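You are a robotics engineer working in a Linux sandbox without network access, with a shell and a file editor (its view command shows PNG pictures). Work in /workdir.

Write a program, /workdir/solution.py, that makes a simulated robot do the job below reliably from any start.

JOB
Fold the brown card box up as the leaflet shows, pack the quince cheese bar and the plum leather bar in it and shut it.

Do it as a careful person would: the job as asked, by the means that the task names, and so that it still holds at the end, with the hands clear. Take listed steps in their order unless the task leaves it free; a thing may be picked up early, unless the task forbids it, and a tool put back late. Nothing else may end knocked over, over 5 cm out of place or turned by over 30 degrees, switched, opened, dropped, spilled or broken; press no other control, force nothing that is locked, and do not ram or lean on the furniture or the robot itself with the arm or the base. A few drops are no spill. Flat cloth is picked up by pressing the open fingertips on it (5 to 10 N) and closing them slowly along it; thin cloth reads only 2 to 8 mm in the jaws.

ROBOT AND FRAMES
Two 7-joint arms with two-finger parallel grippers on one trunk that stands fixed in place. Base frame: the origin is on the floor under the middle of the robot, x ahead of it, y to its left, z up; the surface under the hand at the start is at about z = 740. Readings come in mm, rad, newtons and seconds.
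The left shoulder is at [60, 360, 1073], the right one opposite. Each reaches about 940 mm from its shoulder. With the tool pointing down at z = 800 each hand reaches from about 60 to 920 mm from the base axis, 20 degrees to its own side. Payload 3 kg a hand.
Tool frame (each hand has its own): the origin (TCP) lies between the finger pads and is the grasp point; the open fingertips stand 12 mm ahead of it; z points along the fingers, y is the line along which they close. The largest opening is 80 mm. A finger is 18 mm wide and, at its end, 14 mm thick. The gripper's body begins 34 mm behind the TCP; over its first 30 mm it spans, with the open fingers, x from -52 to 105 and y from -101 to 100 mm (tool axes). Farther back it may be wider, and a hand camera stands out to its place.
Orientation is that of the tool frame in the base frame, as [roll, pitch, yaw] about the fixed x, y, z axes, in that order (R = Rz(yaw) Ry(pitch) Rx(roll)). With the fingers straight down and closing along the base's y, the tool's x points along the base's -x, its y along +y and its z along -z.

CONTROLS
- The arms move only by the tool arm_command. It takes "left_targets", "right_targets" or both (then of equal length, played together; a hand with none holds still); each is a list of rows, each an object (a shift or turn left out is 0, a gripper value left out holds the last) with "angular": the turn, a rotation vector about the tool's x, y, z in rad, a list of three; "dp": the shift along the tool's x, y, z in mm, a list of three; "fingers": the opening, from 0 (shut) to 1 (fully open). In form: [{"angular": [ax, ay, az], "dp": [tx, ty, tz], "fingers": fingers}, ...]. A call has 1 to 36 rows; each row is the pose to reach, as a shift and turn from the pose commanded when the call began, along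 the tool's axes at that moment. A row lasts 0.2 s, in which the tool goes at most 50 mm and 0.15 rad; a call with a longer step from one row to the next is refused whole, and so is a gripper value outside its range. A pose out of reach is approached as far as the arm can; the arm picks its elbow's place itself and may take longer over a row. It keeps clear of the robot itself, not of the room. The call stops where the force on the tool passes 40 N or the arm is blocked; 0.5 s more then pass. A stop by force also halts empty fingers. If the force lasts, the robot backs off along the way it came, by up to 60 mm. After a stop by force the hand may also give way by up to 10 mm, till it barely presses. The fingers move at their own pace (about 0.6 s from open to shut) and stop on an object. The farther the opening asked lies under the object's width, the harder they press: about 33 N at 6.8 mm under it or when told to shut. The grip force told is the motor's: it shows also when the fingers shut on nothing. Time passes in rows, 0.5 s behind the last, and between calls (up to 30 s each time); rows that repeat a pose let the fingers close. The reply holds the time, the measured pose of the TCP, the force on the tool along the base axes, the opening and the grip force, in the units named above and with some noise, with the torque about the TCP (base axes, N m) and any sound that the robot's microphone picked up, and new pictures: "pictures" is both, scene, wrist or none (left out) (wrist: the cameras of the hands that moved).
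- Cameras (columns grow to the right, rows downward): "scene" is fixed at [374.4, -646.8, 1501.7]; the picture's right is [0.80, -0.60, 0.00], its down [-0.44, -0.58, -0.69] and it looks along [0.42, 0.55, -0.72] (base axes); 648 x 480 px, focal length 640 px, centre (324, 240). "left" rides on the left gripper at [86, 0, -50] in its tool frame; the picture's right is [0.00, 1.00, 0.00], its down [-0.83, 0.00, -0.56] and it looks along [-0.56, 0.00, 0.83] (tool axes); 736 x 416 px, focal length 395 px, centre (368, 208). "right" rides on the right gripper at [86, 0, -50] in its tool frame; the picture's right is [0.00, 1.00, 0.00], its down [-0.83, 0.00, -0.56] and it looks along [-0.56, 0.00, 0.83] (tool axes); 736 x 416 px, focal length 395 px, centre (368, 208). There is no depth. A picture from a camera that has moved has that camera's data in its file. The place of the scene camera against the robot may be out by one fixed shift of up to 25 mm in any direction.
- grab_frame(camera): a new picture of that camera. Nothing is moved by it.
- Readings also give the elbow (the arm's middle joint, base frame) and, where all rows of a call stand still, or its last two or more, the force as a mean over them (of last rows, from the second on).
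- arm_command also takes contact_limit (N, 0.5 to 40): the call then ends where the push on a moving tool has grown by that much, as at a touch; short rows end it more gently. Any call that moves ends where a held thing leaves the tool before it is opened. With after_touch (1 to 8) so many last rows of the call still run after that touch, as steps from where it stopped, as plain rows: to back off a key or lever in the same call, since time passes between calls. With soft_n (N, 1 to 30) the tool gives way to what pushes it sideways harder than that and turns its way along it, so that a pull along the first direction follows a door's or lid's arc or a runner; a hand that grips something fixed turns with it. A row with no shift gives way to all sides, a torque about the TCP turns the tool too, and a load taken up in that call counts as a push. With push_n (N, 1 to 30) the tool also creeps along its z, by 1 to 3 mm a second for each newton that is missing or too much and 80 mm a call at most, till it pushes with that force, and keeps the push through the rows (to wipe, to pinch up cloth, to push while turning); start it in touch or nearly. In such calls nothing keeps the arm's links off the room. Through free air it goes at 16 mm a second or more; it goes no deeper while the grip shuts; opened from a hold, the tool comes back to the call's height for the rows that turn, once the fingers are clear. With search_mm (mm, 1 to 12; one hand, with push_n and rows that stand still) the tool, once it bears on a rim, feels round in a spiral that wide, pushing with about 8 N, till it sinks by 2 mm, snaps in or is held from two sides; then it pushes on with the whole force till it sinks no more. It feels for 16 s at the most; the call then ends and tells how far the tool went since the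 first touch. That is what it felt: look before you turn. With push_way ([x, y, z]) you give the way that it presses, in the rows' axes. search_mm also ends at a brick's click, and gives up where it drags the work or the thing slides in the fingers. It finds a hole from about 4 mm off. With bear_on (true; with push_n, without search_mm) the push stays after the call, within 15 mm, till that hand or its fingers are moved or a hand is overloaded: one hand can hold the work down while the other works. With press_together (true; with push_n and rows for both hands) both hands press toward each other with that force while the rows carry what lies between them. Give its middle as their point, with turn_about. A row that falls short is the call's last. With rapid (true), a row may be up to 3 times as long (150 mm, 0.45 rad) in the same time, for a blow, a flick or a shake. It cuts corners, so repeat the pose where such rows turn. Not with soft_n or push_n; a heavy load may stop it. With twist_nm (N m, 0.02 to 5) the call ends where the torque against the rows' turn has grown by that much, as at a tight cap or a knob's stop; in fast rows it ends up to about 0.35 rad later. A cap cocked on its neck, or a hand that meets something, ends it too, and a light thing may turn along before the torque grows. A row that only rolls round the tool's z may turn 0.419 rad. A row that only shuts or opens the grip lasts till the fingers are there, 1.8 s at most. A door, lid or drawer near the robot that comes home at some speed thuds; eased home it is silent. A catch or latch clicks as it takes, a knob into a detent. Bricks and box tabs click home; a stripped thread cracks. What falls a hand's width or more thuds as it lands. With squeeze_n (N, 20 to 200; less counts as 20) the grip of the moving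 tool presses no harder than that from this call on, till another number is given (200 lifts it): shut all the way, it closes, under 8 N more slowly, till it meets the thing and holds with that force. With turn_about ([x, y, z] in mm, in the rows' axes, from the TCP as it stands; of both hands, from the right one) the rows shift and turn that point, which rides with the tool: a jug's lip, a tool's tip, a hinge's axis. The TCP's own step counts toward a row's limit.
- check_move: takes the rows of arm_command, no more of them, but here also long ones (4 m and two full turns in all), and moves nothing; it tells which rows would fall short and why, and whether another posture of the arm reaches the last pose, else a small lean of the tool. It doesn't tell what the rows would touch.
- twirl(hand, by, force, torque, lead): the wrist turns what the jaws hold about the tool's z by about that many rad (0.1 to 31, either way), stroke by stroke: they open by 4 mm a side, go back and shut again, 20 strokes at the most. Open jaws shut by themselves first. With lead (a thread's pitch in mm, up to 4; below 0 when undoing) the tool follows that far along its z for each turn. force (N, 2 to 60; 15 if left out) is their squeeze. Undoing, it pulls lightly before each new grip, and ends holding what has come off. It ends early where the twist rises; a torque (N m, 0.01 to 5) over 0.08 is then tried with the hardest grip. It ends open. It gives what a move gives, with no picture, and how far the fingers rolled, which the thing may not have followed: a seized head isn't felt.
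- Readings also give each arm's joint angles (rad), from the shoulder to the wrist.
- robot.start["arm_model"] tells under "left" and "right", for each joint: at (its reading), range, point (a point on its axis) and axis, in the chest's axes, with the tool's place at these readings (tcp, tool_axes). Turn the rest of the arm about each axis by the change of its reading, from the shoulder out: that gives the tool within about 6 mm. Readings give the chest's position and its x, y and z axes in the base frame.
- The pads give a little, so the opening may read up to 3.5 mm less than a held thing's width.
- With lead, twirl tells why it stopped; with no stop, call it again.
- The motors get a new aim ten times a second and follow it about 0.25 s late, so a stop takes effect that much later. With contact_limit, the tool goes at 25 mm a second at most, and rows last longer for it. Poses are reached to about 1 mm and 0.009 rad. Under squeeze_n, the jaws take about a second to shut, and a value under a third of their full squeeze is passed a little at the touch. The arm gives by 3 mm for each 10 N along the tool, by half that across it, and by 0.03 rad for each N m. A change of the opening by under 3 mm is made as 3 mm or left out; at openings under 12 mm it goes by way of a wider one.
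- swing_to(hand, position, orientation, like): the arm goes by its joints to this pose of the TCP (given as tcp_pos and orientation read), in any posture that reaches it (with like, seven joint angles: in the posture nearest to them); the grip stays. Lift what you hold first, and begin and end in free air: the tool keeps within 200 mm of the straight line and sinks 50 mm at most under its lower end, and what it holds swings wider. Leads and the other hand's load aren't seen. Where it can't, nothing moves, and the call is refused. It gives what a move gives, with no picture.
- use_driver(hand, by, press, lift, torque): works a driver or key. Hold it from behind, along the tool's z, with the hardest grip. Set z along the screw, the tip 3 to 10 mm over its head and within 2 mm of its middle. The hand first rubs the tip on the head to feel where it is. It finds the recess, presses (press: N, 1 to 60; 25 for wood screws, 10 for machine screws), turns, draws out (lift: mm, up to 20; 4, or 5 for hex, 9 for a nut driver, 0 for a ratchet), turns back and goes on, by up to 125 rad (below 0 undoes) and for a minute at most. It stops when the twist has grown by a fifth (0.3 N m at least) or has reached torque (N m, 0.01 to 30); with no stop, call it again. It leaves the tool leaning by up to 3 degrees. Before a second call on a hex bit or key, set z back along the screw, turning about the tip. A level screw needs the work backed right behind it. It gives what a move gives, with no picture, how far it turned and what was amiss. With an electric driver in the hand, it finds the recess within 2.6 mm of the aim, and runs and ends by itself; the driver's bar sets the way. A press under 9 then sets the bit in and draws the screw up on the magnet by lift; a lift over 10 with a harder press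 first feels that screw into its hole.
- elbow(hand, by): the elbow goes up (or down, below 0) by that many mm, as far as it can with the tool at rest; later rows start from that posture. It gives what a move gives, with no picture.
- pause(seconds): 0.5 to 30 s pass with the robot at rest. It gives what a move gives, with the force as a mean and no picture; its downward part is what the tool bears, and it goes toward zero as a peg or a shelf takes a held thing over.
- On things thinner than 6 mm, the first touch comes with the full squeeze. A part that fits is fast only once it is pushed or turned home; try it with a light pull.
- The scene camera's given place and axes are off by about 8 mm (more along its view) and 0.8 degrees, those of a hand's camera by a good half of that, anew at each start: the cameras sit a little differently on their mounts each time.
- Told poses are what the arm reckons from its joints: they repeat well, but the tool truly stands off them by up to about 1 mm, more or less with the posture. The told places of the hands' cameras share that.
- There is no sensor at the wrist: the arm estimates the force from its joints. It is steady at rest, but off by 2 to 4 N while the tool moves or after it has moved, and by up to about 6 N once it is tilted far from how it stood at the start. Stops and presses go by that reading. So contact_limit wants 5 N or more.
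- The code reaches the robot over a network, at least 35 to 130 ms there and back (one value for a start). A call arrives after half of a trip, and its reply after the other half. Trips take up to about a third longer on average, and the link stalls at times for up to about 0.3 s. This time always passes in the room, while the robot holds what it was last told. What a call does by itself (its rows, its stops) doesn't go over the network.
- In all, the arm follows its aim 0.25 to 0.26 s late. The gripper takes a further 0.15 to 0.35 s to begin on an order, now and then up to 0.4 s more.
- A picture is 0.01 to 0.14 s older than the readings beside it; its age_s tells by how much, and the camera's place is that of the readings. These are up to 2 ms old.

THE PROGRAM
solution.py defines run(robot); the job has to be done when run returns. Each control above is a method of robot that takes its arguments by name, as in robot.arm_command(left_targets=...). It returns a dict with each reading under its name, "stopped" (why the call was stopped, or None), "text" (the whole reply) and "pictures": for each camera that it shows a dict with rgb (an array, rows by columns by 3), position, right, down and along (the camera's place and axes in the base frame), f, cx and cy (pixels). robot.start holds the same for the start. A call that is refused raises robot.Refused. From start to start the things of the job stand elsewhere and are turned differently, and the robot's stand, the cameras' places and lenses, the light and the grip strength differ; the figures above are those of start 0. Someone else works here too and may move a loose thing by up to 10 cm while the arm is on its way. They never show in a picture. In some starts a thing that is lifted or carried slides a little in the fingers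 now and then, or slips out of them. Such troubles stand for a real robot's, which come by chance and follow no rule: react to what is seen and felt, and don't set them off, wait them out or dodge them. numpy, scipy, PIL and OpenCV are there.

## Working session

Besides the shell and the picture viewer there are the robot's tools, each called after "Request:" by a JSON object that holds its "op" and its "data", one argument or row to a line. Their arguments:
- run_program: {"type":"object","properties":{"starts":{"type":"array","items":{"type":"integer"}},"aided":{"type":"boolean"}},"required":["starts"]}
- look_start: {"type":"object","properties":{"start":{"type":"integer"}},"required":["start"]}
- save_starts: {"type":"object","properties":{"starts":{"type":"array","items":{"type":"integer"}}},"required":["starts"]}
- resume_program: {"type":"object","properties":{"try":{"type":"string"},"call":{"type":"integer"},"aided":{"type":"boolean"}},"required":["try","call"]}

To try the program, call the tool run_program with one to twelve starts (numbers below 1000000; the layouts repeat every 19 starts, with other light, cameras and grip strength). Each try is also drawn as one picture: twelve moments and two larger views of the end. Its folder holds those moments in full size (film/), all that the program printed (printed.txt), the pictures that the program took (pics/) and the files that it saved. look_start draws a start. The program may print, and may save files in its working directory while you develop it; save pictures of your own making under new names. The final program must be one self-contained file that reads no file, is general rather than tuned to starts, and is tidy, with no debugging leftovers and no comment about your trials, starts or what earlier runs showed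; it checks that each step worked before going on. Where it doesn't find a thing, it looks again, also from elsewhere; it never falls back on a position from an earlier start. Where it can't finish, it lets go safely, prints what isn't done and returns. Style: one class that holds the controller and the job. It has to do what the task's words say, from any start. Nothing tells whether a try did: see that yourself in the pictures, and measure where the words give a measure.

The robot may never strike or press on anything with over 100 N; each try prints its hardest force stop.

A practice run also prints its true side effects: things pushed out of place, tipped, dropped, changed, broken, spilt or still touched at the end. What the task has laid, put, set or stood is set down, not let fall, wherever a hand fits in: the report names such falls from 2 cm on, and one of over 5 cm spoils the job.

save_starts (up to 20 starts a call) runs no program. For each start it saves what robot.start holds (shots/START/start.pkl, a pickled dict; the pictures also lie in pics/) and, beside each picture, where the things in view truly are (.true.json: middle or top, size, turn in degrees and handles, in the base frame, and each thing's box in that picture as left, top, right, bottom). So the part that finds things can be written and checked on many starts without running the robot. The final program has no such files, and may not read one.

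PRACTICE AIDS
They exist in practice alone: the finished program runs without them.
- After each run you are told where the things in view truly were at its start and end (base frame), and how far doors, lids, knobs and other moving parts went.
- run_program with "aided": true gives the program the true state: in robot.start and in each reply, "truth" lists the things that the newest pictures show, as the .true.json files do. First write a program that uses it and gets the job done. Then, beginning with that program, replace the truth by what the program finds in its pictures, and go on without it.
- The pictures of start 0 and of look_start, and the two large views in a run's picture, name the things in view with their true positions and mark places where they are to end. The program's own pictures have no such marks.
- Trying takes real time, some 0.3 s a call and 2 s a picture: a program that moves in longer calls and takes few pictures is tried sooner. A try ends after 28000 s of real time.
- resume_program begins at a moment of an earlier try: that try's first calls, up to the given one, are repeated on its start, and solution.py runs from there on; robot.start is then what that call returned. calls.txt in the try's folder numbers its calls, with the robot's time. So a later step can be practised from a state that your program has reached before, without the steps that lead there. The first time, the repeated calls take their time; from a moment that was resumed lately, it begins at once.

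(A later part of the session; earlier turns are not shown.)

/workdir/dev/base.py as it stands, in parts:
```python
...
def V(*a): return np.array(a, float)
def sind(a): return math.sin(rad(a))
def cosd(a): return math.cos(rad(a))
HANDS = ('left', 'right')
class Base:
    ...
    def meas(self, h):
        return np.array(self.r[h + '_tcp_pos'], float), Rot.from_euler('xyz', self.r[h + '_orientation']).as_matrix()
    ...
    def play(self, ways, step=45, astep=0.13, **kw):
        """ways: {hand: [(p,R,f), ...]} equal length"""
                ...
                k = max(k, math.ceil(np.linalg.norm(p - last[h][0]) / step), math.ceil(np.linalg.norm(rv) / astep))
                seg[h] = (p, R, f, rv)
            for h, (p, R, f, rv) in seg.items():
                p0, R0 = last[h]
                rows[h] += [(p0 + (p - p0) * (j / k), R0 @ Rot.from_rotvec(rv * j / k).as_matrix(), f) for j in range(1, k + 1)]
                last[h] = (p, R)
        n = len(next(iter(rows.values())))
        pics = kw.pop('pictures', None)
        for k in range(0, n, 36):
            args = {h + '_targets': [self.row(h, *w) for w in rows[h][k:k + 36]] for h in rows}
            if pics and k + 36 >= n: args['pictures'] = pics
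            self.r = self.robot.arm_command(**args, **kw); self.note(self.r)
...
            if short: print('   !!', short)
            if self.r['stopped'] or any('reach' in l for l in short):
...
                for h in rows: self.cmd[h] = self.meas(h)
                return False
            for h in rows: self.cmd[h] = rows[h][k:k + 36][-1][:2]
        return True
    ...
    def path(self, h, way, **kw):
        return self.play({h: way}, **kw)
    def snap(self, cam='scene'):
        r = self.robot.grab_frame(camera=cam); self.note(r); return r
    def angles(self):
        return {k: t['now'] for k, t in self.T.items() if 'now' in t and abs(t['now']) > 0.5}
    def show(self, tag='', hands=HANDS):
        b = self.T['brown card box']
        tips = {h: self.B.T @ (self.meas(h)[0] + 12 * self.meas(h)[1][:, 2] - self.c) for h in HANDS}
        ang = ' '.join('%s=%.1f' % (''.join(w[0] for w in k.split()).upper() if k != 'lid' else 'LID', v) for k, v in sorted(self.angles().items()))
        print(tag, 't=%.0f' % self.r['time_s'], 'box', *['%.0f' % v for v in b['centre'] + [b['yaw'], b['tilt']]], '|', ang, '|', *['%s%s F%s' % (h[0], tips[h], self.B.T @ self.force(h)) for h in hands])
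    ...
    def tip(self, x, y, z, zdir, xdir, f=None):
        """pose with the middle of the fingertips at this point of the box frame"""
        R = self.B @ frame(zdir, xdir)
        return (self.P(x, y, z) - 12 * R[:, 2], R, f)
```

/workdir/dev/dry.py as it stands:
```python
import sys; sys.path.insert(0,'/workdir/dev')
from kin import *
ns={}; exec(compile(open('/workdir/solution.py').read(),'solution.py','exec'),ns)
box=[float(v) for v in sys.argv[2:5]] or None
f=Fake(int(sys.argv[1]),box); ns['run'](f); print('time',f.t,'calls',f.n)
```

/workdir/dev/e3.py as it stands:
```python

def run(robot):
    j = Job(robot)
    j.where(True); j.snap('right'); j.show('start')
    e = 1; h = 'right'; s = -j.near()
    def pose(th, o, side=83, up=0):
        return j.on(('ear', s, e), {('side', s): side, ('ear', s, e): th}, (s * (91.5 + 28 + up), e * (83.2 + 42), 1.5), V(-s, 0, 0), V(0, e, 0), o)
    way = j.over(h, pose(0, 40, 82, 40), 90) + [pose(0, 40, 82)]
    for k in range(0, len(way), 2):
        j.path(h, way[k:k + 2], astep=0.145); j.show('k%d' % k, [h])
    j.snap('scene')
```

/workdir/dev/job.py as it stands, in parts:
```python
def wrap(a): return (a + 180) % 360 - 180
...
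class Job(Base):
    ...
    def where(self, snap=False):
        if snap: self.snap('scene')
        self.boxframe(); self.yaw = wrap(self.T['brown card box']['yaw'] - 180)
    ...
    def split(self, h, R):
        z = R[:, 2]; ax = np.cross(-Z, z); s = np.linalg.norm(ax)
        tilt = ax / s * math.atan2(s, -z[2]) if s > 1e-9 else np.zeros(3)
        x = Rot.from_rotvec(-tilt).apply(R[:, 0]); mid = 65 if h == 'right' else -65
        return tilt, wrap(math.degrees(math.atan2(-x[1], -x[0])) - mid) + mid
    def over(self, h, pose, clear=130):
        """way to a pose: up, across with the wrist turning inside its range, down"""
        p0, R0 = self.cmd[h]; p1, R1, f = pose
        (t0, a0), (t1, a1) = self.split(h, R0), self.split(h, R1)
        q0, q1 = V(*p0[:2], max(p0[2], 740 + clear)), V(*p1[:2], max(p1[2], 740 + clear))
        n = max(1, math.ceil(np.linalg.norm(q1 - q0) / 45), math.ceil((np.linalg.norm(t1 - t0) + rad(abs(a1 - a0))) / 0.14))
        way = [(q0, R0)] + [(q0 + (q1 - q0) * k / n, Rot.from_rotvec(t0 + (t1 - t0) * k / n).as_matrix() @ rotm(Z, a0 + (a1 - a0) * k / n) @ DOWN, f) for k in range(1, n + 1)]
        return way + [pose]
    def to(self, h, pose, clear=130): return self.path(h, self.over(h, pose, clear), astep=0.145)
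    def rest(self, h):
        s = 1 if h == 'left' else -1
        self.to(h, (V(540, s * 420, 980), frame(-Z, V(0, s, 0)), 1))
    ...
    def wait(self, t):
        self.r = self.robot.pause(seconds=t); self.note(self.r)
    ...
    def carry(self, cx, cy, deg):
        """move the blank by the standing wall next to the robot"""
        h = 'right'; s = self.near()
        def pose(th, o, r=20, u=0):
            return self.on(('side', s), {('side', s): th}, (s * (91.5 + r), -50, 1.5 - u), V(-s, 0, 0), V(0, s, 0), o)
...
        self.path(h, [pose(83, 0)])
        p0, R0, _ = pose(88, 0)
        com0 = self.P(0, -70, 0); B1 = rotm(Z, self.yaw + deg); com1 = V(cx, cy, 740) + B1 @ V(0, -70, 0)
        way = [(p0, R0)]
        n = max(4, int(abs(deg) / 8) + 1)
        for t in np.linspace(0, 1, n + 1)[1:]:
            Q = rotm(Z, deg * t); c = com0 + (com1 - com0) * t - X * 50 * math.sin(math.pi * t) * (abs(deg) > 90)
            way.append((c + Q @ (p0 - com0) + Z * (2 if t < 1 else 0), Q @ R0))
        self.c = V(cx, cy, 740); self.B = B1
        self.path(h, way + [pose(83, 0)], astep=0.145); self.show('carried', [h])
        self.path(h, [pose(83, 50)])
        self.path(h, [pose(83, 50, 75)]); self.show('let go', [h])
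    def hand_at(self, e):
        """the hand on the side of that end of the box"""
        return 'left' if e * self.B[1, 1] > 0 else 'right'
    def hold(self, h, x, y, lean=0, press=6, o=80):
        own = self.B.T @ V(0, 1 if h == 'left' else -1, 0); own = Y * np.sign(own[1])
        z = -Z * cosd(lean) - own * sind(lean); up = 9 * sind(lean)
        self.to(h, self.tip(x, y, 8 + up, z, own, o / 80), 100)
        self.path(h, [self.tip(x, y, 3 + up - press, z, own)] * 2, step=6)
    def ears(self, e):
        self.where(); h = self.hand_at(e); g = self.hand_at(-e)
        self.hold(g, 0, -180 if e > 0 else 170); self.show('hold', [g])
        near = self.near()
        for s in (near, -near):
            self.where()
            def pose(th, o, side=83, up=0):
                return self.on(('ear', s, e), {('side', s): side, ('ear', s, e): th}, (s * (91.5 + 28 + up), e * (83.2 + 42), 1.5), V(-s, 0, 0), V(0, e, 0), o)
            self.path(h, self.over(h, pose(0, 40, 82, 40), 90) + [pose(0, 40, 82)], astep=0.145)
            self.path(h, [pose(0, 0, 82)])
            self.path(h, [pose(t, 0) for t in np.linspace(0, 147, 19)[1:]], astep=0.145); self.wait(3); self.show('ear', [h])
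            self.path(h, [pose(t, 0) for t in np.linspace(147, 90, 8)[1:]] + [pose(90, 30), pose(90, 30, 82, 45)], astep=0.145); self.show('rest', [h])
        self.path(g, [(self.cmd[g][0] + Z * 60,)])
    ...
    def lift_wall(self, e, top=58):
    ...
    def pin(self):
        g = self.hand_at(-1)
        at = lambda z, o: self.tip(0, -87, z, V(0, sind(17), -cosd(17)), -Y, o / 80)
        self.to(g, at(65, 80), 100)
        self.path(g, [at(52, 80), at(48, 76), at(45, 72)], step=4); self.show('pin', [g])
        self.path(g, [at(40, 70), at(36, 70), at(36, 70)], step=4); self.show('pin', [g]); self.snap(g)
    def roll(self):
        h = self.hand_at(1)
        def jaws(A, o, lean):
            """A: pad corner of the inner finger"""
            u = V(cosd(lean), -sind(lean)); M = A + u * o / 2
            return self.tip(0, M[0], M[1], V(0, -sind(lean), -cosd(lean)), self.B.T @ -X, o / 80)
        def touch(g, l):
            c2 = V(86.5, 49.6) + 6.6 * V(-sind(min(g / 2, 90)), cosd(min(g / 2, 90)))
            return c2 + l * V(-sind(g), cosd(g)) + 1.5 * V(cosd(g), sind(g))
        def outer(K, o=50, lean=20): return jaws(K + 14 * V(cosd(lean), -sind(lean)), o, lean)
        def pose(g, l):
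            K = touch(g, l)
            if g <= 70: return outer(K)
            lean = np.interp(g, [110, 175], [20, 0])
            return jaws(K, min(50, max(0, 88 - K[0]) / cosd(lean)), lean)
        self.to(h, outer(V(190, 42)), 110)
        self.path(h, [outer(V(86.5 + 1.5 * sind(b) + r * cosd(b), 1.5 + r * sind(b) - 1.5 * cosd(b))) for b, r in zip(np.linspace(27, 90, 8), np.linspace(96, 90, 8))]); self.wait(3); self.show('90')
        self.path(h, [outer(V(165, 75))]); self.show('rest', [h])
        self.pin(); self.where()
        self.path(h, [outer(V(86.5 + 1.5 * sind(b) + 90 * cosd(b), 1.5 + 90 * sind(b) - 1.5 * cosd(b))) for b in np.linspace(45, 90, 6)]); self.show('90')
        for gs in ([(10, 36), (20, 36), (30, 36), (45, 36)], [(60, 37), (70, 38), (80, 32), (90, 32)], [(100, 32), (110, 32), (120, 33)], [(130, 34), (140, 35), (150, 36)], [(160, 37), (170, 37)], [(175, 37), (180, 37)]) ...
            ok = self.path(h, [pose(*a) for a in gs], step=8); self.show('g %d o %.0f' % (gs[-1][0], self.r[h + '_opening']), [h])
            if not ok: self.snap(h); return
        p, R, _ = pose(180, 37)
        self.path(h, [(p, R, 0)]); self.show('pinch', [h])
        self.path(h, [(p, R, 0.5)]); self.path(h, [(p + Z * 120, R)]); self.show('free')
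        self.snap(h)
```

Request:
{"op": "resume_program", "data": {
  "try": "025_start14",
  "call": 63,
  "aided": true
}}

```text
start 14: the program ran to its end; ended at 164 s after 12 calls; force stops 1, the hardest at 46 N; side effects: sk box lid is still touched; picture: runs/026_start14/film.png
truly, at the start (base frame, mm): brown card box middle [729.0, -227.0, 741.0], turned -179.0 degrees; quince cheese bar middle [818.0, 205.0, 750.0], turned -9.0 degrees; brown card box inside top [729.0, -229.0, 743.0], turned -179.0 degrees; plum leather bar middle [890.0, 91.0, 750.0], turned -19.0 degrees; brown card box right side middle [613.0, -229.0, 741.0], turned to 0.0 degrees (shut 90.0, open 0.0); brown card box right back ear middle [615.0, -339.0, 741.0], turned to 0.0 degrees (shut 90.0, open 0.0); brown card box right front ear middle [612.0, -116.0, 741.0], turned to -0.0 degrees (shut 90.0, open 0.0); brown card box back wall middle [730.0, -338.0, 741.0], turned to -0.0 degrees (shut 90.0, open 0.0); brown card box right lid wing middle [626.0, -448.0, 741.0], turned to 0.0 degrees (shut 90.0, open 0.0); brown card box front wall middle [727.0, -116.0, 741.0], turned to -0.0 degrees (shut 90.0, open 0.0); brown card box wall top middle [727.0, -89.0, 741.0], turned to -0.0 degrees (shut 90.0, open 0.0); brown card box inner wall middle [726.0, -62.0, 741.0], turned to 0.0 degrees (shut 90.0, open 0.0); brown card box lid middle [732.0, -443.0, 741.0], turned to 0.0 degrees (shut 90.0, open 0.0); brown card box left side middle [844.0, -225.0, 741.0], turned to 0.0 degrees (shut 90.0, open 0.0); brown card box left back ear middle [846.0, -336.0, 741.0], turned to 0.0 degrees (shut 90.0, open 0.0); brown card box left front ear middle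 [843.0, -113.0, 741.0], turned to -0.0 degrees (shut 90.0, open 0.0)
truly, at the end (base frame, mm): brown card box middle [521.0, -59.0, 742.0], turned -24.0 degrees; quince cheese bar middle [818.0, 205.0, 750.0], turned -9.0 degrees; brown card box inside top [521.0, -57.0, 743.0], turned -24.0 degrees; plum leather bar middle [890.0, 91.0, 750.0], turned -19.0 degrees; brown card box lid middle [607.0, 140.0, 741.0], turned to 0.1 degrees (shut 90.0, open 0.0); brown card box back wall middle [565.0, 43.0, 742.0], turned to -0.2 degrees (shut 90.0, open 0.0); brown card box left lid wing middle [512.0, 185.0, 742.0], turned to 0.3 degrees (shut 90.0, open 0.0); brown card box right side middle [608.0, -97.0, 765.0], turned to 80.1 degrees (shut 90.0, open 0.0); brown card box right lid wing middle [705.0, 100.0, 742.0], turned to 0.7 degrees (shut 90.0, open 0.0); brown card box lid flap middle [648.0, 232.0, 742.0], turned to 1.3 degrees (shut 90.0, open 0.0); brown card box right front ear middle [564.0, -200.0, 765.0], turned to -0.5 degrees (shut 90.0, open 0.0); brown card box left back ear middle [492.0, 48.0, 770.0], turned to 83.5 degrees (shut 90.0, open 0.0); brown card box right back ear middle [619.0, -7.0, 770.0], turned to 83.0 degrees (shut 90.0, open 0.0); brown card box front wall middle [476.0, -160.0, 742.0], turned to 0.5 degrees (shut 90.0, open 0.0); brown card box left side middle [433.0, -21.0, 765.0], turned to 80.7 degrees (shut 90.0, open 0.0); brown card box wall top middle [465.0, -185.0, 742.0], turned to 0.0 degrees (shut 90.0, open 0.0)
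truly, parts that move: brown card box right side turns from 90 (shut) to 0 (open) degrees: 0 at the start, 0 to 82.5 on the way, 80.1 at the end; brown card box right back ear turns from 90 (shut) to 0 (open) degrees: 0 at the start, -0.4 to 146.6 on the way, 83 at the end; brown card box right front ear turns from 90 (shut) to 0 (open) degrees: -0 at the start, -0.5 to -0 on the way, -0.5 at the end; brown card box back wall turns from 90 (shut) to 0 (open) degrees: -0 at the start, -0.2 to -0 on the way, -0.2 at the end; brown card box right lid wing turns from 90 (shut) to 0 (open) degrees: 0 at the start, 0 to 0.7 on the way, 0.7 at the end; brown card box front wall turns from 90 (shut) to 0 (open) degrees: -0 at the start, -0 to 0.5 on the way, 0.5 at the end; brown card box wall top turns from 90 (shut) to 0 (open) degrees: -0 at the start, -0.1 to -0 on the way, 0 at the end; brown card box inner wall turns from 90 (shut) to 0 (open) degrees: 0 at the start, 0 to 0.1 on the way, 0.1 at the end
start t=155 box 594 -49 742 0 0 | LBE=83.6 LFE=83.6 LS=81.2 RBE=83.3 | l[  -1.  -179.3    3. ] F[ 4.   0.7 10.8] r[61.  83.7 79.8] F[-0.1  0.7  3.1]
   stopped: stopped in row 2 (left hand): the force on the tool passed its limit at 46 N (the readings
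k0 t=156 box 521 -58 742 -24 0 | LBE=83.5 LFE=83.3 LS=81.2 LF=1.3 RBE=83.0 RLW=0.7 RS=80.1 | r[48.6 86.3 79.9] F[-1.4 -0.2  1. ]
k2 t=157 box 521 -58 742 -24 0 | LBE=83.5 LFE=83.3 LS=81.2 LF=1.3 RBE=83.0 RLW=0.7 RS=80.1 | r[26.6 91.6 79.6] F[-0.5  0.7 -1.8]
k4 t=159 box 521 -59 742 -24 0 | LBE=83.5 LFE=83.3 LS=81.2 LF=1.3 RBE=83.0 RLW=0.7 RS=80.1 | r[ 3.5 98.5 79.2] F[-1.7  2.1 -0.2]
k6 t=160 box 521 -59 742 -24 0 | LBE=83.5 LFE=83.3 LS=81.2 LF=1.3 RBE=83.0 RLW=0.7 RS=80.1 | r[-20.1 104.1  79.1] F[0.7 0.3 1. ]
k8 t=160 box 521 -59 742 -24 0 | LBE=83.5 LFE=83.3 LS=81.2 LF=1.3 RBE=83.0 RLW=0.7 RS=80.1 | r[-43.  110.3  78.3] F[-0.3  3.4  2. ]
k10 t=161 box 521 -59 742 -24 0 | LBE=83.5 LFE=83.3 LS=80.7 LF=1.3 RBE=83.0 RLW=0.7 RS=80.1 | r[-66.  115.7  78. ] F[-0.7 -0.1  0.8]
k12 t=162 box 521 -59 742 -24 0 | LBE=83.5 LFE=83.3 LS=80.7 LF=1.3 RBE=83.0 RLW=0.7 RS=80.1 | r[-88.8 122.2  78.3] F[ 0.5 -0.6  0.3]
k14 t=163 box 521 -59 742 -24 0 | LBE=83.5 LFE=83.3 LS=80.7 LF=1.3 RBE=83.0 RLW=0.7 RS=80.1 | r[-101.6  125.    69.3] F[-2.3 -0.6  1.2]
k16 t=164 box 521 -59 742 -24 0 | LBE=83.5 LFE=83.3 LS=80.7 LF=1.3 RBE=83.0 RLW=0.7 RS=80.1 | r[-95.3 124.9  30.2] F[-1.2  1.1  1.1]
```

```bash
cd /workdir && python3 - <<'E'
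s=open('dev/job.py').read()
s=s.replace("""        self.path(h, [pose(83, 50, 70), pose(83, 50)])
""","""        self.path(h, self.over(h, pose(83, 50, 70), 90) + [pose(83, 50)], astep=0.145)
""")
s=s.replace("def ears(self, e):","def ears(self, e, which=(1, -1)):").replace("for s in (near, -near):","for s in [near * w for w in which]:")
s=s.replace("""[at(52, 80), at(48, 76), at(45, 72)], step=4); self.show('pin', [g])
        self.path(g, [at(40, 70), at(36, 70), at(36, 70)], step=4)""","""[at(52, 80), at(44, 80)], step=4); self.show('pin', [g])
        self.path(g, [at(42, 74), at(40, 68), at(38, 63), at(36, 60), at(35, 60), at(35, 60)], step=4)""")
open('dev/job.py','w').write(s)
open('dev/e3.py','w').write('''
def run(robot):
    j = Job(robot)
    j.edge = 523.5
    j.play({h: [(j.cmd[h][0] + Z * 80,)] for h in HANDS})
    j.where(True); j.snap('right')
    j.rest('left')
    j.where(); j.carry(j.edge - 25 + 92.7, -50, -wrap(j.yaw - 180))
    j.ears(1, (-1,))
    j.where(True); j.snap('left'); j.snap('right')
    j.hold('left', 0, -180)
    j.lift_wall(1)
    j.where()
    j.roll()
''')
E
cat dev/base.py dev/job.py dev/e3.py > solution.py; python3 dev/dry.py 14 592 -50 180 | grep -E "Error"; tail -2 runs/026_start14/calls.txt
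```

```text
74 164.2 s arm_command
75 164.2 s grab_frame
```

Request:
{"op": "resume_program", "data": {
  "try": "026_start14",
  "call": 75,
  "aided": true
}}

```text
start 14: the program ran to its end; ended at 245 s after 46 calls; force stops 1, the hardest at 46 N; side effects: sk box right back ear is still touched; sk box left back ear is still touched; picture: runs/027_start14/film.png
truly, at the start (base frame, mm): brown card box middle [729.0, -227.0, 741.0], turned -179.0 degrees; quince cheese bar middle [818.0, 205.0, 750.0], turned -9.0 degrees; brown card box inside top [729.0, -229.0, 743.0], turned -179.0 degrees; plum leather bar middle [890.0, 91.0, 750.0], turned -19.0 degrees; brown card box right side middle [613.0, -229.0, 741.0], turned to 0.0 degrees (shut 90.0, open 0.0); brown card box right back ear middle [615.0, -339.0, 741.0], turned to 0.0 degrees (shut 90.0, open 0.0); brown card box right front ear middle [612.0, -116.0, 741.0], turned to -0.0 degrees (shut 90.0, open 0.0); brown card box back wall middle [730.0, -338.0, 741.0], turned to -0.0 degrees (shut 90.0, open 0.0); brown card box right lid wing middle [626.0, -448.0, 741.0], turned to 0.0 degrees (shut 90.0, open 0.0); brown card box front wall middle [727.0, -116.0, 741.0], turned to -0.0 degrees (shut 90.0, open 0.0); brown card box wall top middle [727.0, -89.0, 741.0], turned to -0.0 degrees (shut 90.0, open 0.0); brown card box inner wall middle [726.0, -62.0, 741.0], turned to 0.0 degrees (shut 90.0, open 0.0); brown card box lid middle [732.0, -443.0, 741.0], turned to 0.0 degrees (shut 90.0, open 0.0); brown card box left side middle [844.0, -225.0, 741.0], turned to 0.0 degrees (shut 90.0, open 0.0); brown card box left back ear middle [846.0, -336.0, 741.0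], turned to 0.0 degrees (shut 90.0, open 0.0); brown card box left front ear middle [843.0, -113.0, 741.0], turned to -0.0 degrees (shut 90.0, open 0.0)
truly, at the end (base frame, mm): brown card box middle [594.0, -52.0, 741.0], turned 0.0 degrees; quince cheese bar middle [818.0, 205.0, 750.0], turned -9.0 degrees; brown card box inside top [594.0, -50.0, 743.0], turned 0.0 degrees; plum leather bar middle [890.0, 91.0, 750.0], turned -19.0 degrees; brown card box back wall middle [595.0, 59.0, 742.0], turned to 0.1 degrees (shut 90.0, open 0.0); brown card box right back ear middle [659.0, 35.0, 765.0], turned to 81.6 degrees (shut 90.0, open 0.0); brown card box left back ear middle [531.0, 35.0, 765.0], turned to 82.7 degrees (shut 90.0, open 0.0); brown card box inner wall middle [594.0, -148.0, 800.0], turned to 35.0 degrees (shut 90.0, open 0.0); brown card box wall top middle [594.0, -167.0, 782.0], turned to 54.8 degrees (shut 90.0, open 0.0); brown card box front wall middle [594.0, -153.0, 760.0], turned to 51.4 degrees (shut 90.0, open 0.0); brown card box right side middle [686.0, -52.0, 766.0], turned to 91.0 degrees (shut 90.0, open 0.0); brown card box left side middle [504.0, -51.0, 766.0], turned to 91.6 degrees (shut 90.0, open 0.0); brown card box lid middle [595.0, 165.0, 742.0], turned to -0.1 degrees (shut 90.0, open 0.0); brown card box right front ear middle [656.0, -136.0, 765.0], turned to 88.1 degrees (shut 90.0, open 0.0); brown card box left front ear middle [533.0, -135.0, 765.0], turned to 88.5 degrees (shut 90.0, open 0.0); brown card box right lid wing middle [701.0, 167.0, 742.0], turned to 0.7 degrees (shut 90.0, open 0.0)
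truly, parts that move: brown card box right side turns from 90 (shut) to 0 (open) degrees: 0 at the start, 0 to 91 on the way, 91 at the end; brown card box right back ear turns from 90 (shut) to 0 (open) degrees: 0 at the start, 0 to 83.3 on the way, 81.6 at the end; brown card box right front ear turns from 90 (shut) to 0 (open) degrees: -0 at the start, -0.5 to 147.1 on the way, 88.1 at the end; brown card box back wall turns from 90 (shut) to 0 (open) degrees: -0 at the start, -0.5 to 0.6 on the way, 0.1 at the end; brown card box right lid wing turns from 90 (shut) to 0 (open) degrees: 0 at the start, 0 to 0.7 on the way, 0.7 at the end; brown card box front wall turns from 90 (shut) to 0 (open) degrees: -0 at the start, -0 to 90.6 on the way, 51.4 at the end; brown card box wall top turns from 90 (shut) to 0 (open) degrees: -0 at the start, -0.1 to 98.6 on the way, 54.8 at the end; brown card box inner wall turns from 90 (shut) to 0 (open) degrees: 0 at the start, 0 to 63.5 on the way, 35 at the end
=1.3 RBE=82.9 RFE=83.5 RLW=0.7 RS=80.9 | r[ 78.6 106.1  30.9] F[-0.8  4.7  1. ]
2.3
rest t=215 box 593 -51 742 0 0 | FW=25.0 LBE=83.5 LFE=83.3 LS=81.1 LF=1.3 RBE=82.9 RFE=83.5 RLW=0.7 RS=80.9 | r[121.9 125.  129.4] F[-1.   0.5  1.2]
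90 t=224 box 594 -51 742 0 0 | FW=84.7 IW=5.3 LBE=83.5 LFE=88.4 LS=81.1 LF=1.3 RBE=82.9 RFE=88.4 RLW=0.7 RS=80.9 WT=6.3 | l[  -1.3 -180.5    2.9] F[ 5.3 -1.2 13.1] r[  0.2 125.7  77.7] F[-3.3  2.1  3.7]
rest t=225 box 594 -51 742 0 0 | FW=45.2 IW=1.4 LBE=83.5 LFE=83.6 LS=81.1 LF=1.3 RBE=82.9 RFE=83.5 RLW=0.7 RS=80.9 WT=1.3 | r[  0.7 201.4  60.1] F[-2.1  1.3  1.2]
pin t=229 box 594 -51 741 0 0 | FW=45.2 IW=1.4 LBE=83.2 LFE=83.6 LS=82.5 LF=1.3 RBE=82.3 RFE=83.5 RLW=0.7 RS=79.8 WT=1.3 | l[ -1.3 -87.2  48.6] F[3.8 2.4 7.9]
pin t=231 box 594 -51 742 0 0 | FW=44.1 IW=1.4 LBE=83.8 LFE=87.6 LS=90.8 LF=1.3 RBE=82.8 RFE=86.0 RLW=0.7 RS=89.3 WT=1.3 | l[ -1.4 -86.9  40.6] F[ 2.9  1.3 11.2]
90 t=233 box 594 -51 742 0 0 | FW=87.0 IW=2.9 LBE=83.3 LFE=89.5 LS=91.0 LF=1.3 RBE=82.3 RFE=89.4 RLW=0.7 RS=89.5 WT=3.7 | l[ -0.7 -87.7  40.5] F[ 2.8  0.2 10.8] r[ -0.3 125.1  77.3] F[-1.7  2.6  1.7]
g 45 o 50 t=234 box 594 -51 742 0 1 | BW=0.6 FW=90.6 IW=12.9 LBE=83.2 LFE=90.1 LS=91.0 LF=1.3 RBE=82.2 RFE=90.1 RLW=0.7 RS=89.6 WT=28.4 | r[-0.1 97.1 69.4] F[-1.4  4.9  2.7]
g 90 o 40 t=236 box 594 -51 741 0 0 | FW=90.6 IW=10.7 LBE=82.9 LFE=90.1 LS=91.0 LF=1.3 RBE=81.9 RFE=90.2 RLW=0.7 RS=89.7 WT=70.5 | r[-0.8 69.8 50.2] F[-2.5  2.2  5.7]
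g 120 o 37 t=238 box 594 -51 741 0 0 | FW=90.5 IW=10.8 LBE=82.7 LFE=90.0 LS=90.9 LF=1.3 RBE=81.8 RFE=90.0 RLW=0.7 RS=90.0 WT=97.4 | r[-0.5 70.1 35. ] F[-0.7  4.   7.4]
g 150 o 28 t=239 box 594 -51 741 0 0 | FW=90.5 IW=44.4 LBE=82.9 LFE=90.0 LS=91.1 LF=1.3 RBE=81.9 RFE=90.0 RLW=0.7 RS=90.2 WT=98.6 | r[-0.8 73.9 22.8] F[-0.3  3.7 10.2]
g 170 o 20 t=240 box 594 -50 741 0 0 | FW=89.0 IW=61.0 LBE=83.6 LFE=89.6 LS=91.1 LF=1.3 RBE=82.7 RFE=89.6 RLW=0.7 RS=90.4 WT=97.3 | r[-1.1 77.5 20.6] F[ 3.2  1.4 16.5]
g 180 o 19 t=241 box 594 -50 741 0 0 | FW=88.7 IW=62.8 LBE=83.4 LFE=89.6 LS=91.1 LF=1.3 RBE=82.6 RFE=89.6 RLW=0.7 RS=90.5 WT=96.4 | r[-1.1 78.  20.7] F[ 2.7 -3.5 18.4]
pinch t=242 box 594 -50 741 0 0 | FW=88.7 IW=63.5 LBE=83.4 LFE=89.6 LS=91.1 LF=1.3 RBE=82.5 RFE=89.6 RLW=0.7 RS=90.5 WT=95.9 | r[-1.2 78.1 20.7] F[ 2.7 -3.3 18.3]
free t=245 box 594 -52 741 0 0 | FW=51.4 IW=35.0 LBE=82.8 LFE=88.5 LS=91.7 LF=1.3 RBE=81.6 RFE=88.1 RLW=0.7 RS=91.0 WT=54.8 | l[ -1.1 -87.5  39.8] F[ 1.6 -0.9  9.4] r[  0.2  84.3 132.1] F[-0.5  1.4  0.9]
```

```bash
cd /workdir && awk '$2>228 && $2<234' runs/027_start14/calls.txt; python3 - <<'E'
s=open('dev/job.py').read()
i=s.index('    def roll(self):')
s=s[:i]+'''    def jaws(self, A, o, lean):
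        """A: pad corner of the inner finger"""
        u = V(cosd(lean), -sind(lean)); M = A + u * o / 2
        return self.tip(0, M[0], M[1], V(0, -sind(lean), -cosd(lean)), self.B.T @ -X, o / 80)
    def outer(self, K, o=50, lean=20): return self.jaws(K + 14 * V(cosd(lean), -sind(lean)), o, lean)
    def on_front(self, b, r=90): return self.outer(V(86.5 + 1.5 * sind(b) + r * cosd(b), 1.5 + r * sind(b) - 1.5 * cosd(b)))
    def raise_front(self):
        h = self.hand_at(1)
        self.to(h, self.outer(V(190, 42)), 110)
        self.path(h, [self.on_front(b, r) for b, r in zip(np.linspace(27, 90, 8), np.linspace(96, 90, 8))]); self.wait(3); self.show('90')
        self.path(h, [self.outer(V(165, 75))]); self.show('rest', [h])
    def roll(self):
        h = self.hand_at(1)
        def touch(g, l):
            c2 = V(86.5, 49.6) + 6.6 * V(-sind(min(g * .8, 90)), cosd(min(g * .8, 90)))
            return c2 + l * V(-sind(g), cosd(g)) + 1.5 * V(cosd(g), sind(g))
        def pose(g, l):
            K = touch(g, l)
            if g <= 70: return self.outer(K)
            lean = np.interp(g, [100, 150], [20, 0])
            return self.jaws(K, min(50, max(0, 88 - K[0]) / cosd(lean)), lean)
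        self.path(h, [self.on_front(b) for b in np.linspace(45, 90, 6)]); self.show('90')
        for gs in ([(10, 36), (20, 36), (30, 36), (45, 36), (60, 37), (70, 38), (80, 34), (90, 34)], [(100, 34), (110, 34), (120, 34), (130, 35), (140, 35), (148, 35)], [(157, 32), (165, 30)], [(172, 28), (180, 27)]):
            ok = self.path(h, [pose(*a) for a in gs], step=8); self.show('g %d o %.0f' % (gs[-1][0], self.r[h + '_opening']), [h])
            if not ok: self.snap(h); return
        p, R, _ = pose(180, 27)
        self.path(h, [(p, R, 0)]); self.show('pinch %.1f' % self.r[h + '_opening'], [h])
        self.path(h, [(p - Z * 5, R, 0)] * 2); self.show('down %.1f' % self.r[h + '_opening'], [h])
        self.path(h, [(p, R, 0.5)]); self.path(h, [(p + Z * 120, R)]); self.show('free')
        self.snap(h)
'''
open('dev/job.py','w').write(s)
open('dev/e3.py','w').write('''
def run(robot):
    j = Job(robot)
    j.snap('left'); j.snap('right'); j.where(True)
    j.roll()
    j.path('left', [(j.cmd['left'][0] + Z * 100,)]); j.snap('left'); j.show('off')
''')
b=open('dev/base.py').read()
b=b.replace("if abs(t['now']) > 0.5}","if abs(t['now']) > 1.5}").replace("if 'now' in t and abs(t['now']) > 0.5}","if 'now' in t and abs(t['now']) > 1.5}")
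open('dev/base.py','w').write(b)
E
cat dev/base.py dev/job.py dev/e3.py > solution.py; python3 dev/dry.py 14 592 -50 180 | grep -E "Error"
```

```text
108 229.0 s arm_command
109 230.8 s arm_command
110 230.9 s grab_frame
111 232.6 s arm_command
```

Request:
{"op": "resume_program", "data": {
  "try": "027_start14",
  "call": 110,
  "aided": true
}}

```text
start 14: the program ran to its end; ended at 239 s after 9 calls; force stops 0; side effects: sk box front is still touched; sk box inner is still touched; picture: runs/028_start14/film.png
truly, at the start (base frame, mm): brown card box middle [729.0, -227.0, 741.0], turned -179.0 degrees; quince cheese bar middle [818.0, 205.0, 750.0], turned -9.0 degrees; brown card box inside top [729.0, -229.0, 743.0], turned -179.0 degrees; plum leather bar middle [890.0, 91.0, 750.0], turned -19.0 degrees; brown card box right side middle [613.0, -229.0, 741.0], turned to 0.0 degrees (shut 90.0, open 0.0); brown card box right back ear middle [615.0, -339.0, 741.0], turned to 0.0 degrees (shut 90.0, open 0.0); brown card box right front ear middle [612.0, -116.0, 741.0], turned to -0.0 degrees (shut 90.0, open 0.0); brown card box back wall middle [730.0, -338.0, 741.0], turned to -0.0 degrees (shut 90.0, open 0.0); brown card box right lid wing middle [626.0, -448.0, 741.0], turned to 0.0 degrees (shut 90.0, open 0.0); brown card box front wall middle [727.0, -116.0, 741.0], turned to -0.0 degrees (shut 90.0, open 0.0); brown card box wall top middle [727.0, -89.0, 741.0], turned to -0.0 degrees (shut 90.0, open 0.0); brown card box inner wall middle [726.0, -62.0, 741.0], turned to 0.0 degrees (shut 90.0, open 0.0); brown card box lid middle [732.0, -443.0, 741.0], turned to 0.0 degrees (shut 90.0, open 0.0); brown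 card box left side middle [844.0, -225.0, 741.0], turned to 0.0 degrees (shut 90.0, open 0.0); brown card box left back ear middle [846.0, -336.0, 741.0], turned to 0.0 degrees (shut 90.0, open 0.0); brown card box left front ear middle [843.0, -113.0, 741.0], turned to -0.0 degrees (shut 90.0, open 0.0)
truly, at the end (base frame, mm): brown card box middle [595.0, -50.0, 741.0], turned 0.0 degrees; quince cheese bar middle [818.0, 205.0, 750.0], turned -9.0 degrees; brown card box inside top [595.0, -48.0, 743.0], turned 0.0 degrees; plum leather bar middle [890.0, 91.0, 750.0], turned -19.0 degrees; brown card box inner wall middle [594.0, -115.0, 770.0], turned to 43.7 degrees (shut 90.0, open 0.0); brown card box wall top middle [594.0, -133.0, 789.0], turned to 97.8 degrees (shut 90.0, open 0.0); brown card box front wall middle [594.0, -137.0, 766.0], turned to 90.5 degrees (shut 90.0, open 0.0); brown card box right side middle [686.0, -51.0, 766.0], turned to 90.7 degrees (shut 90.0, open 0.0); brown card box left side middle [504.0, -50.0, 766.0], turned to 91.5 degrees (shut 90.0, open 0.0); brown card box right back ear middle [659.0, 36.0, 765.0], turned to 83.1 degrees (shut 90.0, open 0.0); brown card box left back ear middle [531.0, 36.0, 765.0], turned to 83.6 degrees (shut 90.0, open 0.0); brown card box back wall middle [595.0, 61.0, 741.0], turned to -0.0 degrees (shut 90.0, open 0.0); brown card box right lid wing middle [701.0, 169.0, 742.0], turned to 0.7 degrees (shut 90.0, open 0.0)
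truly, parts that move: brown card box right side turns from 90 (shut) to 0 (open) degrees: 0 at the start, 0 to 90.7 on the way, 90.7 at the end; brown card box right back ear turns from 90 (shut) to 0 (open) degrees: 0 at the start, 0 to 83.3 on the way, 83.1 at the end; brown card box right front ear turns from 90 (shut) to 0 (open) degrees: -0 at the start, -0.5 to 147.1 on the way, 90 at the end; brown card box back wall turns from 90 (shut) to 0 (open) degrees: -0 at the start, -0.5 to 0.6 on the way, -0 at the end; brown card box right lid wing turns from 90 (shut) to 0 (open) degrees: 0 at the start, 0 to 0.7 on the way, 0.7 at the end; brown card box front wall turns from 90 (shut) to 0 (open) degrees: -0 at the start, -0 to 90.5 on the way, 90.5 at the end; brown card box wall top turns from 90 (shut) to 0 (open) degrees: -0 at the start, -0 to 97.8 on the way, 97.8 at the end; brown card box inner wall turns from 90 (shut) to 0 (open) degrees: 0 at the start, 0 to 44 on the way, 43.7 at the end
90 t=233 box 594 -51 742 0 1 | FW=86.8 IW=2.8 LBE=83.2 LFE=89.5 LS=91.1 RBE=82.1 RFE=89.4 RS=89.6 WT=3.7 | l[ -0.7 -87.4  40.2] F[ 4.2  0.2 12.1] r[ -0.4 125.2  78.8] F[-1.2  3.1 -0.7]
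g 90 o 43 t=236 box 594 -51 741 0 0 | FW=90.5 IW=10.4 LBE=83.1 LFE=90.5 LS=91.0 RBE=82.1 RFE=90.3 RS=89.6 WT=74.9 | r[-0.7 67.8 47.8] F[1.4 4.1 6.4]
   stopped: stopped in row 6 (right hand): the held thing left the tool; the commanded pose is now the
g 148 o 29 t=238 box 594 -50 741 0 0 | FW=90.5 IW=44.0 LBE=84.2 LFE=90.0 LS=91.4 RBE=83.3 RFE=90.0 RS=90.4 WT=97.7 | r[-1.4 72.7 24.4] F[-1.1  1.6 -0.8]
off t=239 box 595 -50 741 0 0 | FW=90.5 IW=43.7 LBE=83.6 LFE=89.9 LS=91.5 RBE=83.1 RFE=90.0 RS=90.7 WT=97.8 | l[ -0.9 -88.1 139.5] F[ 1.6 -0.  -3.8] r[-1.5 72.9 24.5] F[-1.1  0.7 -0.2]
```

```bash
cd /workdir && python3 - <<'E'
b=open('dev/base.py').read()
b=b.replace("""        for k in range(0, n, 36):
            args""","""        k = -36
        while k + 36 < n:
            k += 36
            args""")
b=b.replace("""            if self.r['stopped'] or any(""","""            if 'left the tool' in (self.r['stopped'] or ''):
                print('   (left the tool)')
                for h in rows: self.cmd[h] = self.meas(h)
                k += int(self.r['stopped'].split('row ')[1].split()[0]) - 1 - 36
                continue
            if self.r['stopped'] or any(""")
open('dev/base.py','w').write(b)
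E
sed -n '/def play/,/return True/p' dev/base.py | tail -22
```

```text
                last[h] = (p, R)
        n = len(next(iter(rows.values())))
        pics = kw.pop('pictures', None)
        k = -36
        while k + 36 < n:
            k += 36
            args = {h + '_targets': [self.row(h, *w) for w in rows[h][k:k + 36]] for h in rows}
            if pics and k + 36 >= n: args['pictures'] = pics
            self.r = self.robot.arm_command(**args, **kw); self.note(self.r)
            short = [l for l in self.r['text'].split('\n') if 'reach' in l or 'sound' in l or 'heard' in l or 'click' in l]
            if short: print('   !!', short)
            if 'left the tool' in (self.r['stopped'] or ''):
                print('   (left the tool)')
                for h in rows: self.cmd[h] = self.meas(h)
                k += int(self.r['stopped'].split('row ')[1].split()[0]) - 1 - 36
                continue
            if self.r['stopped'] or any('reach' in l for l in short):
                if self.r['stopped']: print('   stopped:', self.r['stopped'][:90])
                for h in rows: self.cmd[h] = self.meas(h)
                return False
            for h in rows: self.cmd[h] = rows[h][k:k + 36][-1][:2]
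        return True
```

```bash
cd /workdir && cat dev/base.py dev/job.py dev/e3.py > solution.py
```

```text
(no output)
```

Request:
{"op": "resume_program", "data": {
  "try": "027_start14",
  "call": 110,
  "aided": true
}}

```text
start 14: the program ran to its end; ended at 248 s after 17 calls; force stops 0; side effects: none; picture: runs/029_start14/film.png
truly, at the start (base frame, mm): brown card box middle [729.0, -227.0, 741.0], turned -179.0 degrees; quince cheese bar middle [818.0, 205.0, 750.0], turned -9.0 degrees; brown card box inside top [729.0, -229.0, 743.0], turned -179.0 degrees; plum leather bar middle [890.0, 91.0, 750.0], turned -19.0 degrees; brown card box right side middle [613.0, -229.0, 741.0], turned to 0.0 degrees (shut 90.0, open 0.0); brown card box right back ear middle [615.0, -339.0, 741.0], turned to 0.0 degrees (shut 90.0, open 0.0); brown card box right front ear middle [612.0, -116.0, 741.0], turned to -0.0 degrees (shut 90.0, open 0.0); brown card box back wall middle [730.0, -338.0, 741.0], turned to -0.0 degrees (shut 90.0, open 0.0); brown card box right lid wing middle [626.0, -448.0, 741.0], turned to 0.0 degrees (shut 90.0, open 0.0); brown card box front wall middle [727.0, -116.0, 741.0], turned to -0.0 degrees (shut 90.0, open 0.0); brown card box wall top middle [727.0, -89.0, 741.0], turned to -0.0 degrees (shut 90.0, open 0.0); brown card box inner wall middle [726.0, -62.0, 741.0], turned to 0.0 degrees (shut 90.0, open 0.0); brown card box lid middle [732.0, -443.0, 741.0], turned to 0.0 degrees (shut 90.0, open 0.0); brown card box left side middle [844.0, -225.0, 741.0], turned to 0.0 degrees (shut 90.0, open 0.0); brown card box left back ear middle [846.0, -336.0, 741.0], turned to 0.0 degrees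 (shut 90.0, open 0.0); brown card box left front ear middle [843.0, -113.0, 741.0], turned to -0.0 degrees (shut 90.0, open 0.0)
truly, at the end (base frame, mm): brown card box middle [594.0, -61.0, 742.0], turned 0.0 degrees; quince cheese bar middle [818.0, 205.0, 750.0], turned -9.0 degrees; brown card box inside top [594.0, -60.0, 743.0], turned 0.0 degrees; plum leather bar middle [890.0, 91.0, 750.0], turned -19.0 degrees; brown card box inner wall middle [594.0, -157.0, 800.0], turned to 35.1 degrees (shut 90.0, open 0.0); brown card box wall top middle [594.0, -177.0, 783.0], turned to 55.5 degrees (shut 90.0, open 0.0); brown card box front wall middle [594.0, -163.0, 760.0], turned to 51.7 degrees (shut 90.0, open 0.0); brown card box right front ear middle [661.0, -148.0, 770.0], turned to 83.5 degrees (shut 90.0, open 0.0); brown card box right back ear middle [663.0, 25.0, 769.0], turned to 83.4 degrees (shut 90.0, open 0.0); brown card box left back ear middle [526.0, 25.0, 769.0], turned to 83.7 degrees (shut 90.0, open 0.0); brown card box left front ear middle [528.0, -148.0, 770.0], turned to 83.6 degrees (shut 90.0, open 0.0); brown card box back wall middle [595.0, 49.0, 742.0], turned to 0.0 degrees (shut 90.0, open 0.0); brown card box right side middle [690.0, -62.0, 765.0], turned to 81.0 degrees (shut 90.0, open 0.0); brown card box left side middle [499.0, -61.0, 765.0], turned to 81.1 degrees (shut 90.0, open 0.0); brown card box lid middle [595.0, 155.0, 742.0], turned to -0.0 degrees (shut 90.0, open 0.0); brown card box right lid wing middle [701.0, 158.0, 742.0], turned to 0.6 degrees (shut 90.0, open 0.0)
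truly, parts that move: brown card box right side turns from 90 (shut) to 0 (open) degrees: 0 at the start, 0 to 90.6 on the way, 81 at the end; brown card box right back ear turns from 90 (shut) to 0 (open) degrees: 0 at the start, 0 to 83.6 on the way, 83.4 at the end; brown card box right front ear turns from 90 (shut) to 0 (open) degrees: -0 at the start, -0 to 90 on the way, 83.5 at the end; brown card box back wall turns from 90 (shut) to 0 (open) degrees: -0 at the start, -0 to 0.6 on the way, 0 at the end; brown card box right lid wing turns from 90 (shut) to 0 (open) degrees: 0 at the start, 0 to 0.7 on the way, 0.6 at the end; brown card box front wall turns from 90 (shut) to 0 (open) degrees: -0 at the start, -0 to 90.5 on the way, 51.7 at the end; brown card box wall top turns from 90 (shut) to 0 (open) degrees: -0 at the start, -0 to 98.3 on the way, 55.5 at the end; brown card box inner wall turns from 90 (shut) to 0 (open) degrees: 0 at the start, 0 to 67.1 on the way, 35.1 at the end
90 t=233 box 594 -51 742 0 1 | FW=87.2 IW=2.8 LBE=83.2 LFE=89.5 LS=91.1 RBE=82.1 RFE=89.4 RS=89.6 WT=3.6 | l[ -0.7 -87.5  40.1] F[ 3.6 -0.6 10.9] r[ -0.4 124.7  78.5] F[-1.3  2.3  0.4]
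g 90 o 43 t=236 box 594 -51 741 0 0 | FW=90.5 IW=10.6 LBE=82.9 LFE=90.1 LS=91.1 RBE=81.9 RFE=90.0 RS=89.7 WT=73.0 | r[-1.1 67.7 48.8] F[1.1 3.1 7.8]
   (left the tool)
   (left the tool)
g 148 o 28 t=240 box 595 -51 741 0 0 | FW=90.4 IW=45.8 LBE=83.6 LFE=89.9 LS=91.6 RBE=82.4 RFE=89.9 RS=90.6 WT=98.3 | r[-1.9 74.6 23.8] F[-2.4  1.   7. ]
g 165 o 20 t=241 box 594 -51 741 0 0 | FW=90.1 IW=59.1 LBE=84.2 LFE=89.7 LS=91.6 RBE=83.4 RFE=89.7 RS=90.6 WT=97.6 | r[-0.9 77.7 23.1] F[-1.7 -1.7  6.1]
g 180 o 19 t=243 box 594 -54 742 0 0 | FW=89.2 IW=65.4 LBE=82.6 LFE=89.6 LS=89.8 RBE=82.5 RFE=89.6 RS=89.7 WT=94.0 | r[-0.6 81.9 24.2] F[-0.2  0.6  3.1]
pinch 18.5 t=244 box 594 -54 742 0 0 | FW=89.4 IW=66.3 LBE=82.5 LFE=89.6 LS=89.8 RBE=82.5 RFE=89.6 RS=89.7 WT=93.3 | r[-0.6 81.9 24.2] F[-0.2  0.5  3.1]
down 18.5 t=244 box 594 -54 741 0 0 | FW=89.5 IW=67.1 LBE=82.3 LFE=89.6 LS=89.7 RBE=82.4 RFE=89.6 RS=89.5 WT=92.6 | r[-0.9 82.1 23.5] F[ 2.3  0.8 13.9]
free t=247 box 594 -61 742 0 0 | FW=51.7 IW=35.1 LBE=84.0 LFE=83.6 LS=81.6 RBE=83.5 RFE=83.6 RS=82.1 WT=55.5 | l[ -1.1 -88.4  40.7] F[ 1.5  1.6 -3. ] r[ -0.5  83.9 142. ] F[-2.6 -0.6 -0.4]
off t=248 box 594 -61 742 0 0 | FW=51.7 IW=35.1 LBE=83.7 LFE=83.6 LS=81.1 RBE=83.4 RFE=83.5 RS=81.0 WT=55.5 | l[ -0.8 -89.  140.4] F[ 1.8 -0.  -2.8] r[ -0.6  83.7 142. ] F[0.7 3.7 1.2]
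```

```bash
cd /workdir && python3 - <<'E'
s=open('dev/job.py').read()
s=s.replace("[(100, 34), (110, 34), (120, 34), (130, 35), (140, 35), (148, 35)], [(157, 32), (165, 30)], [(172, 28), (180, 27)]","[(100, 35), (110, 37), (120, 39), (130, 42), (140, 44), (148, 44)], [(157, 40), (165, 38)], [(172, 37), (180, 36)]").replace("pose(180, 27)","pose(180, 36)")
open('dev/job.py','w').write(s)
E
cat dev/base.py dev/job.py dev/e3.py > solution.py
```

```text
(no output)
```

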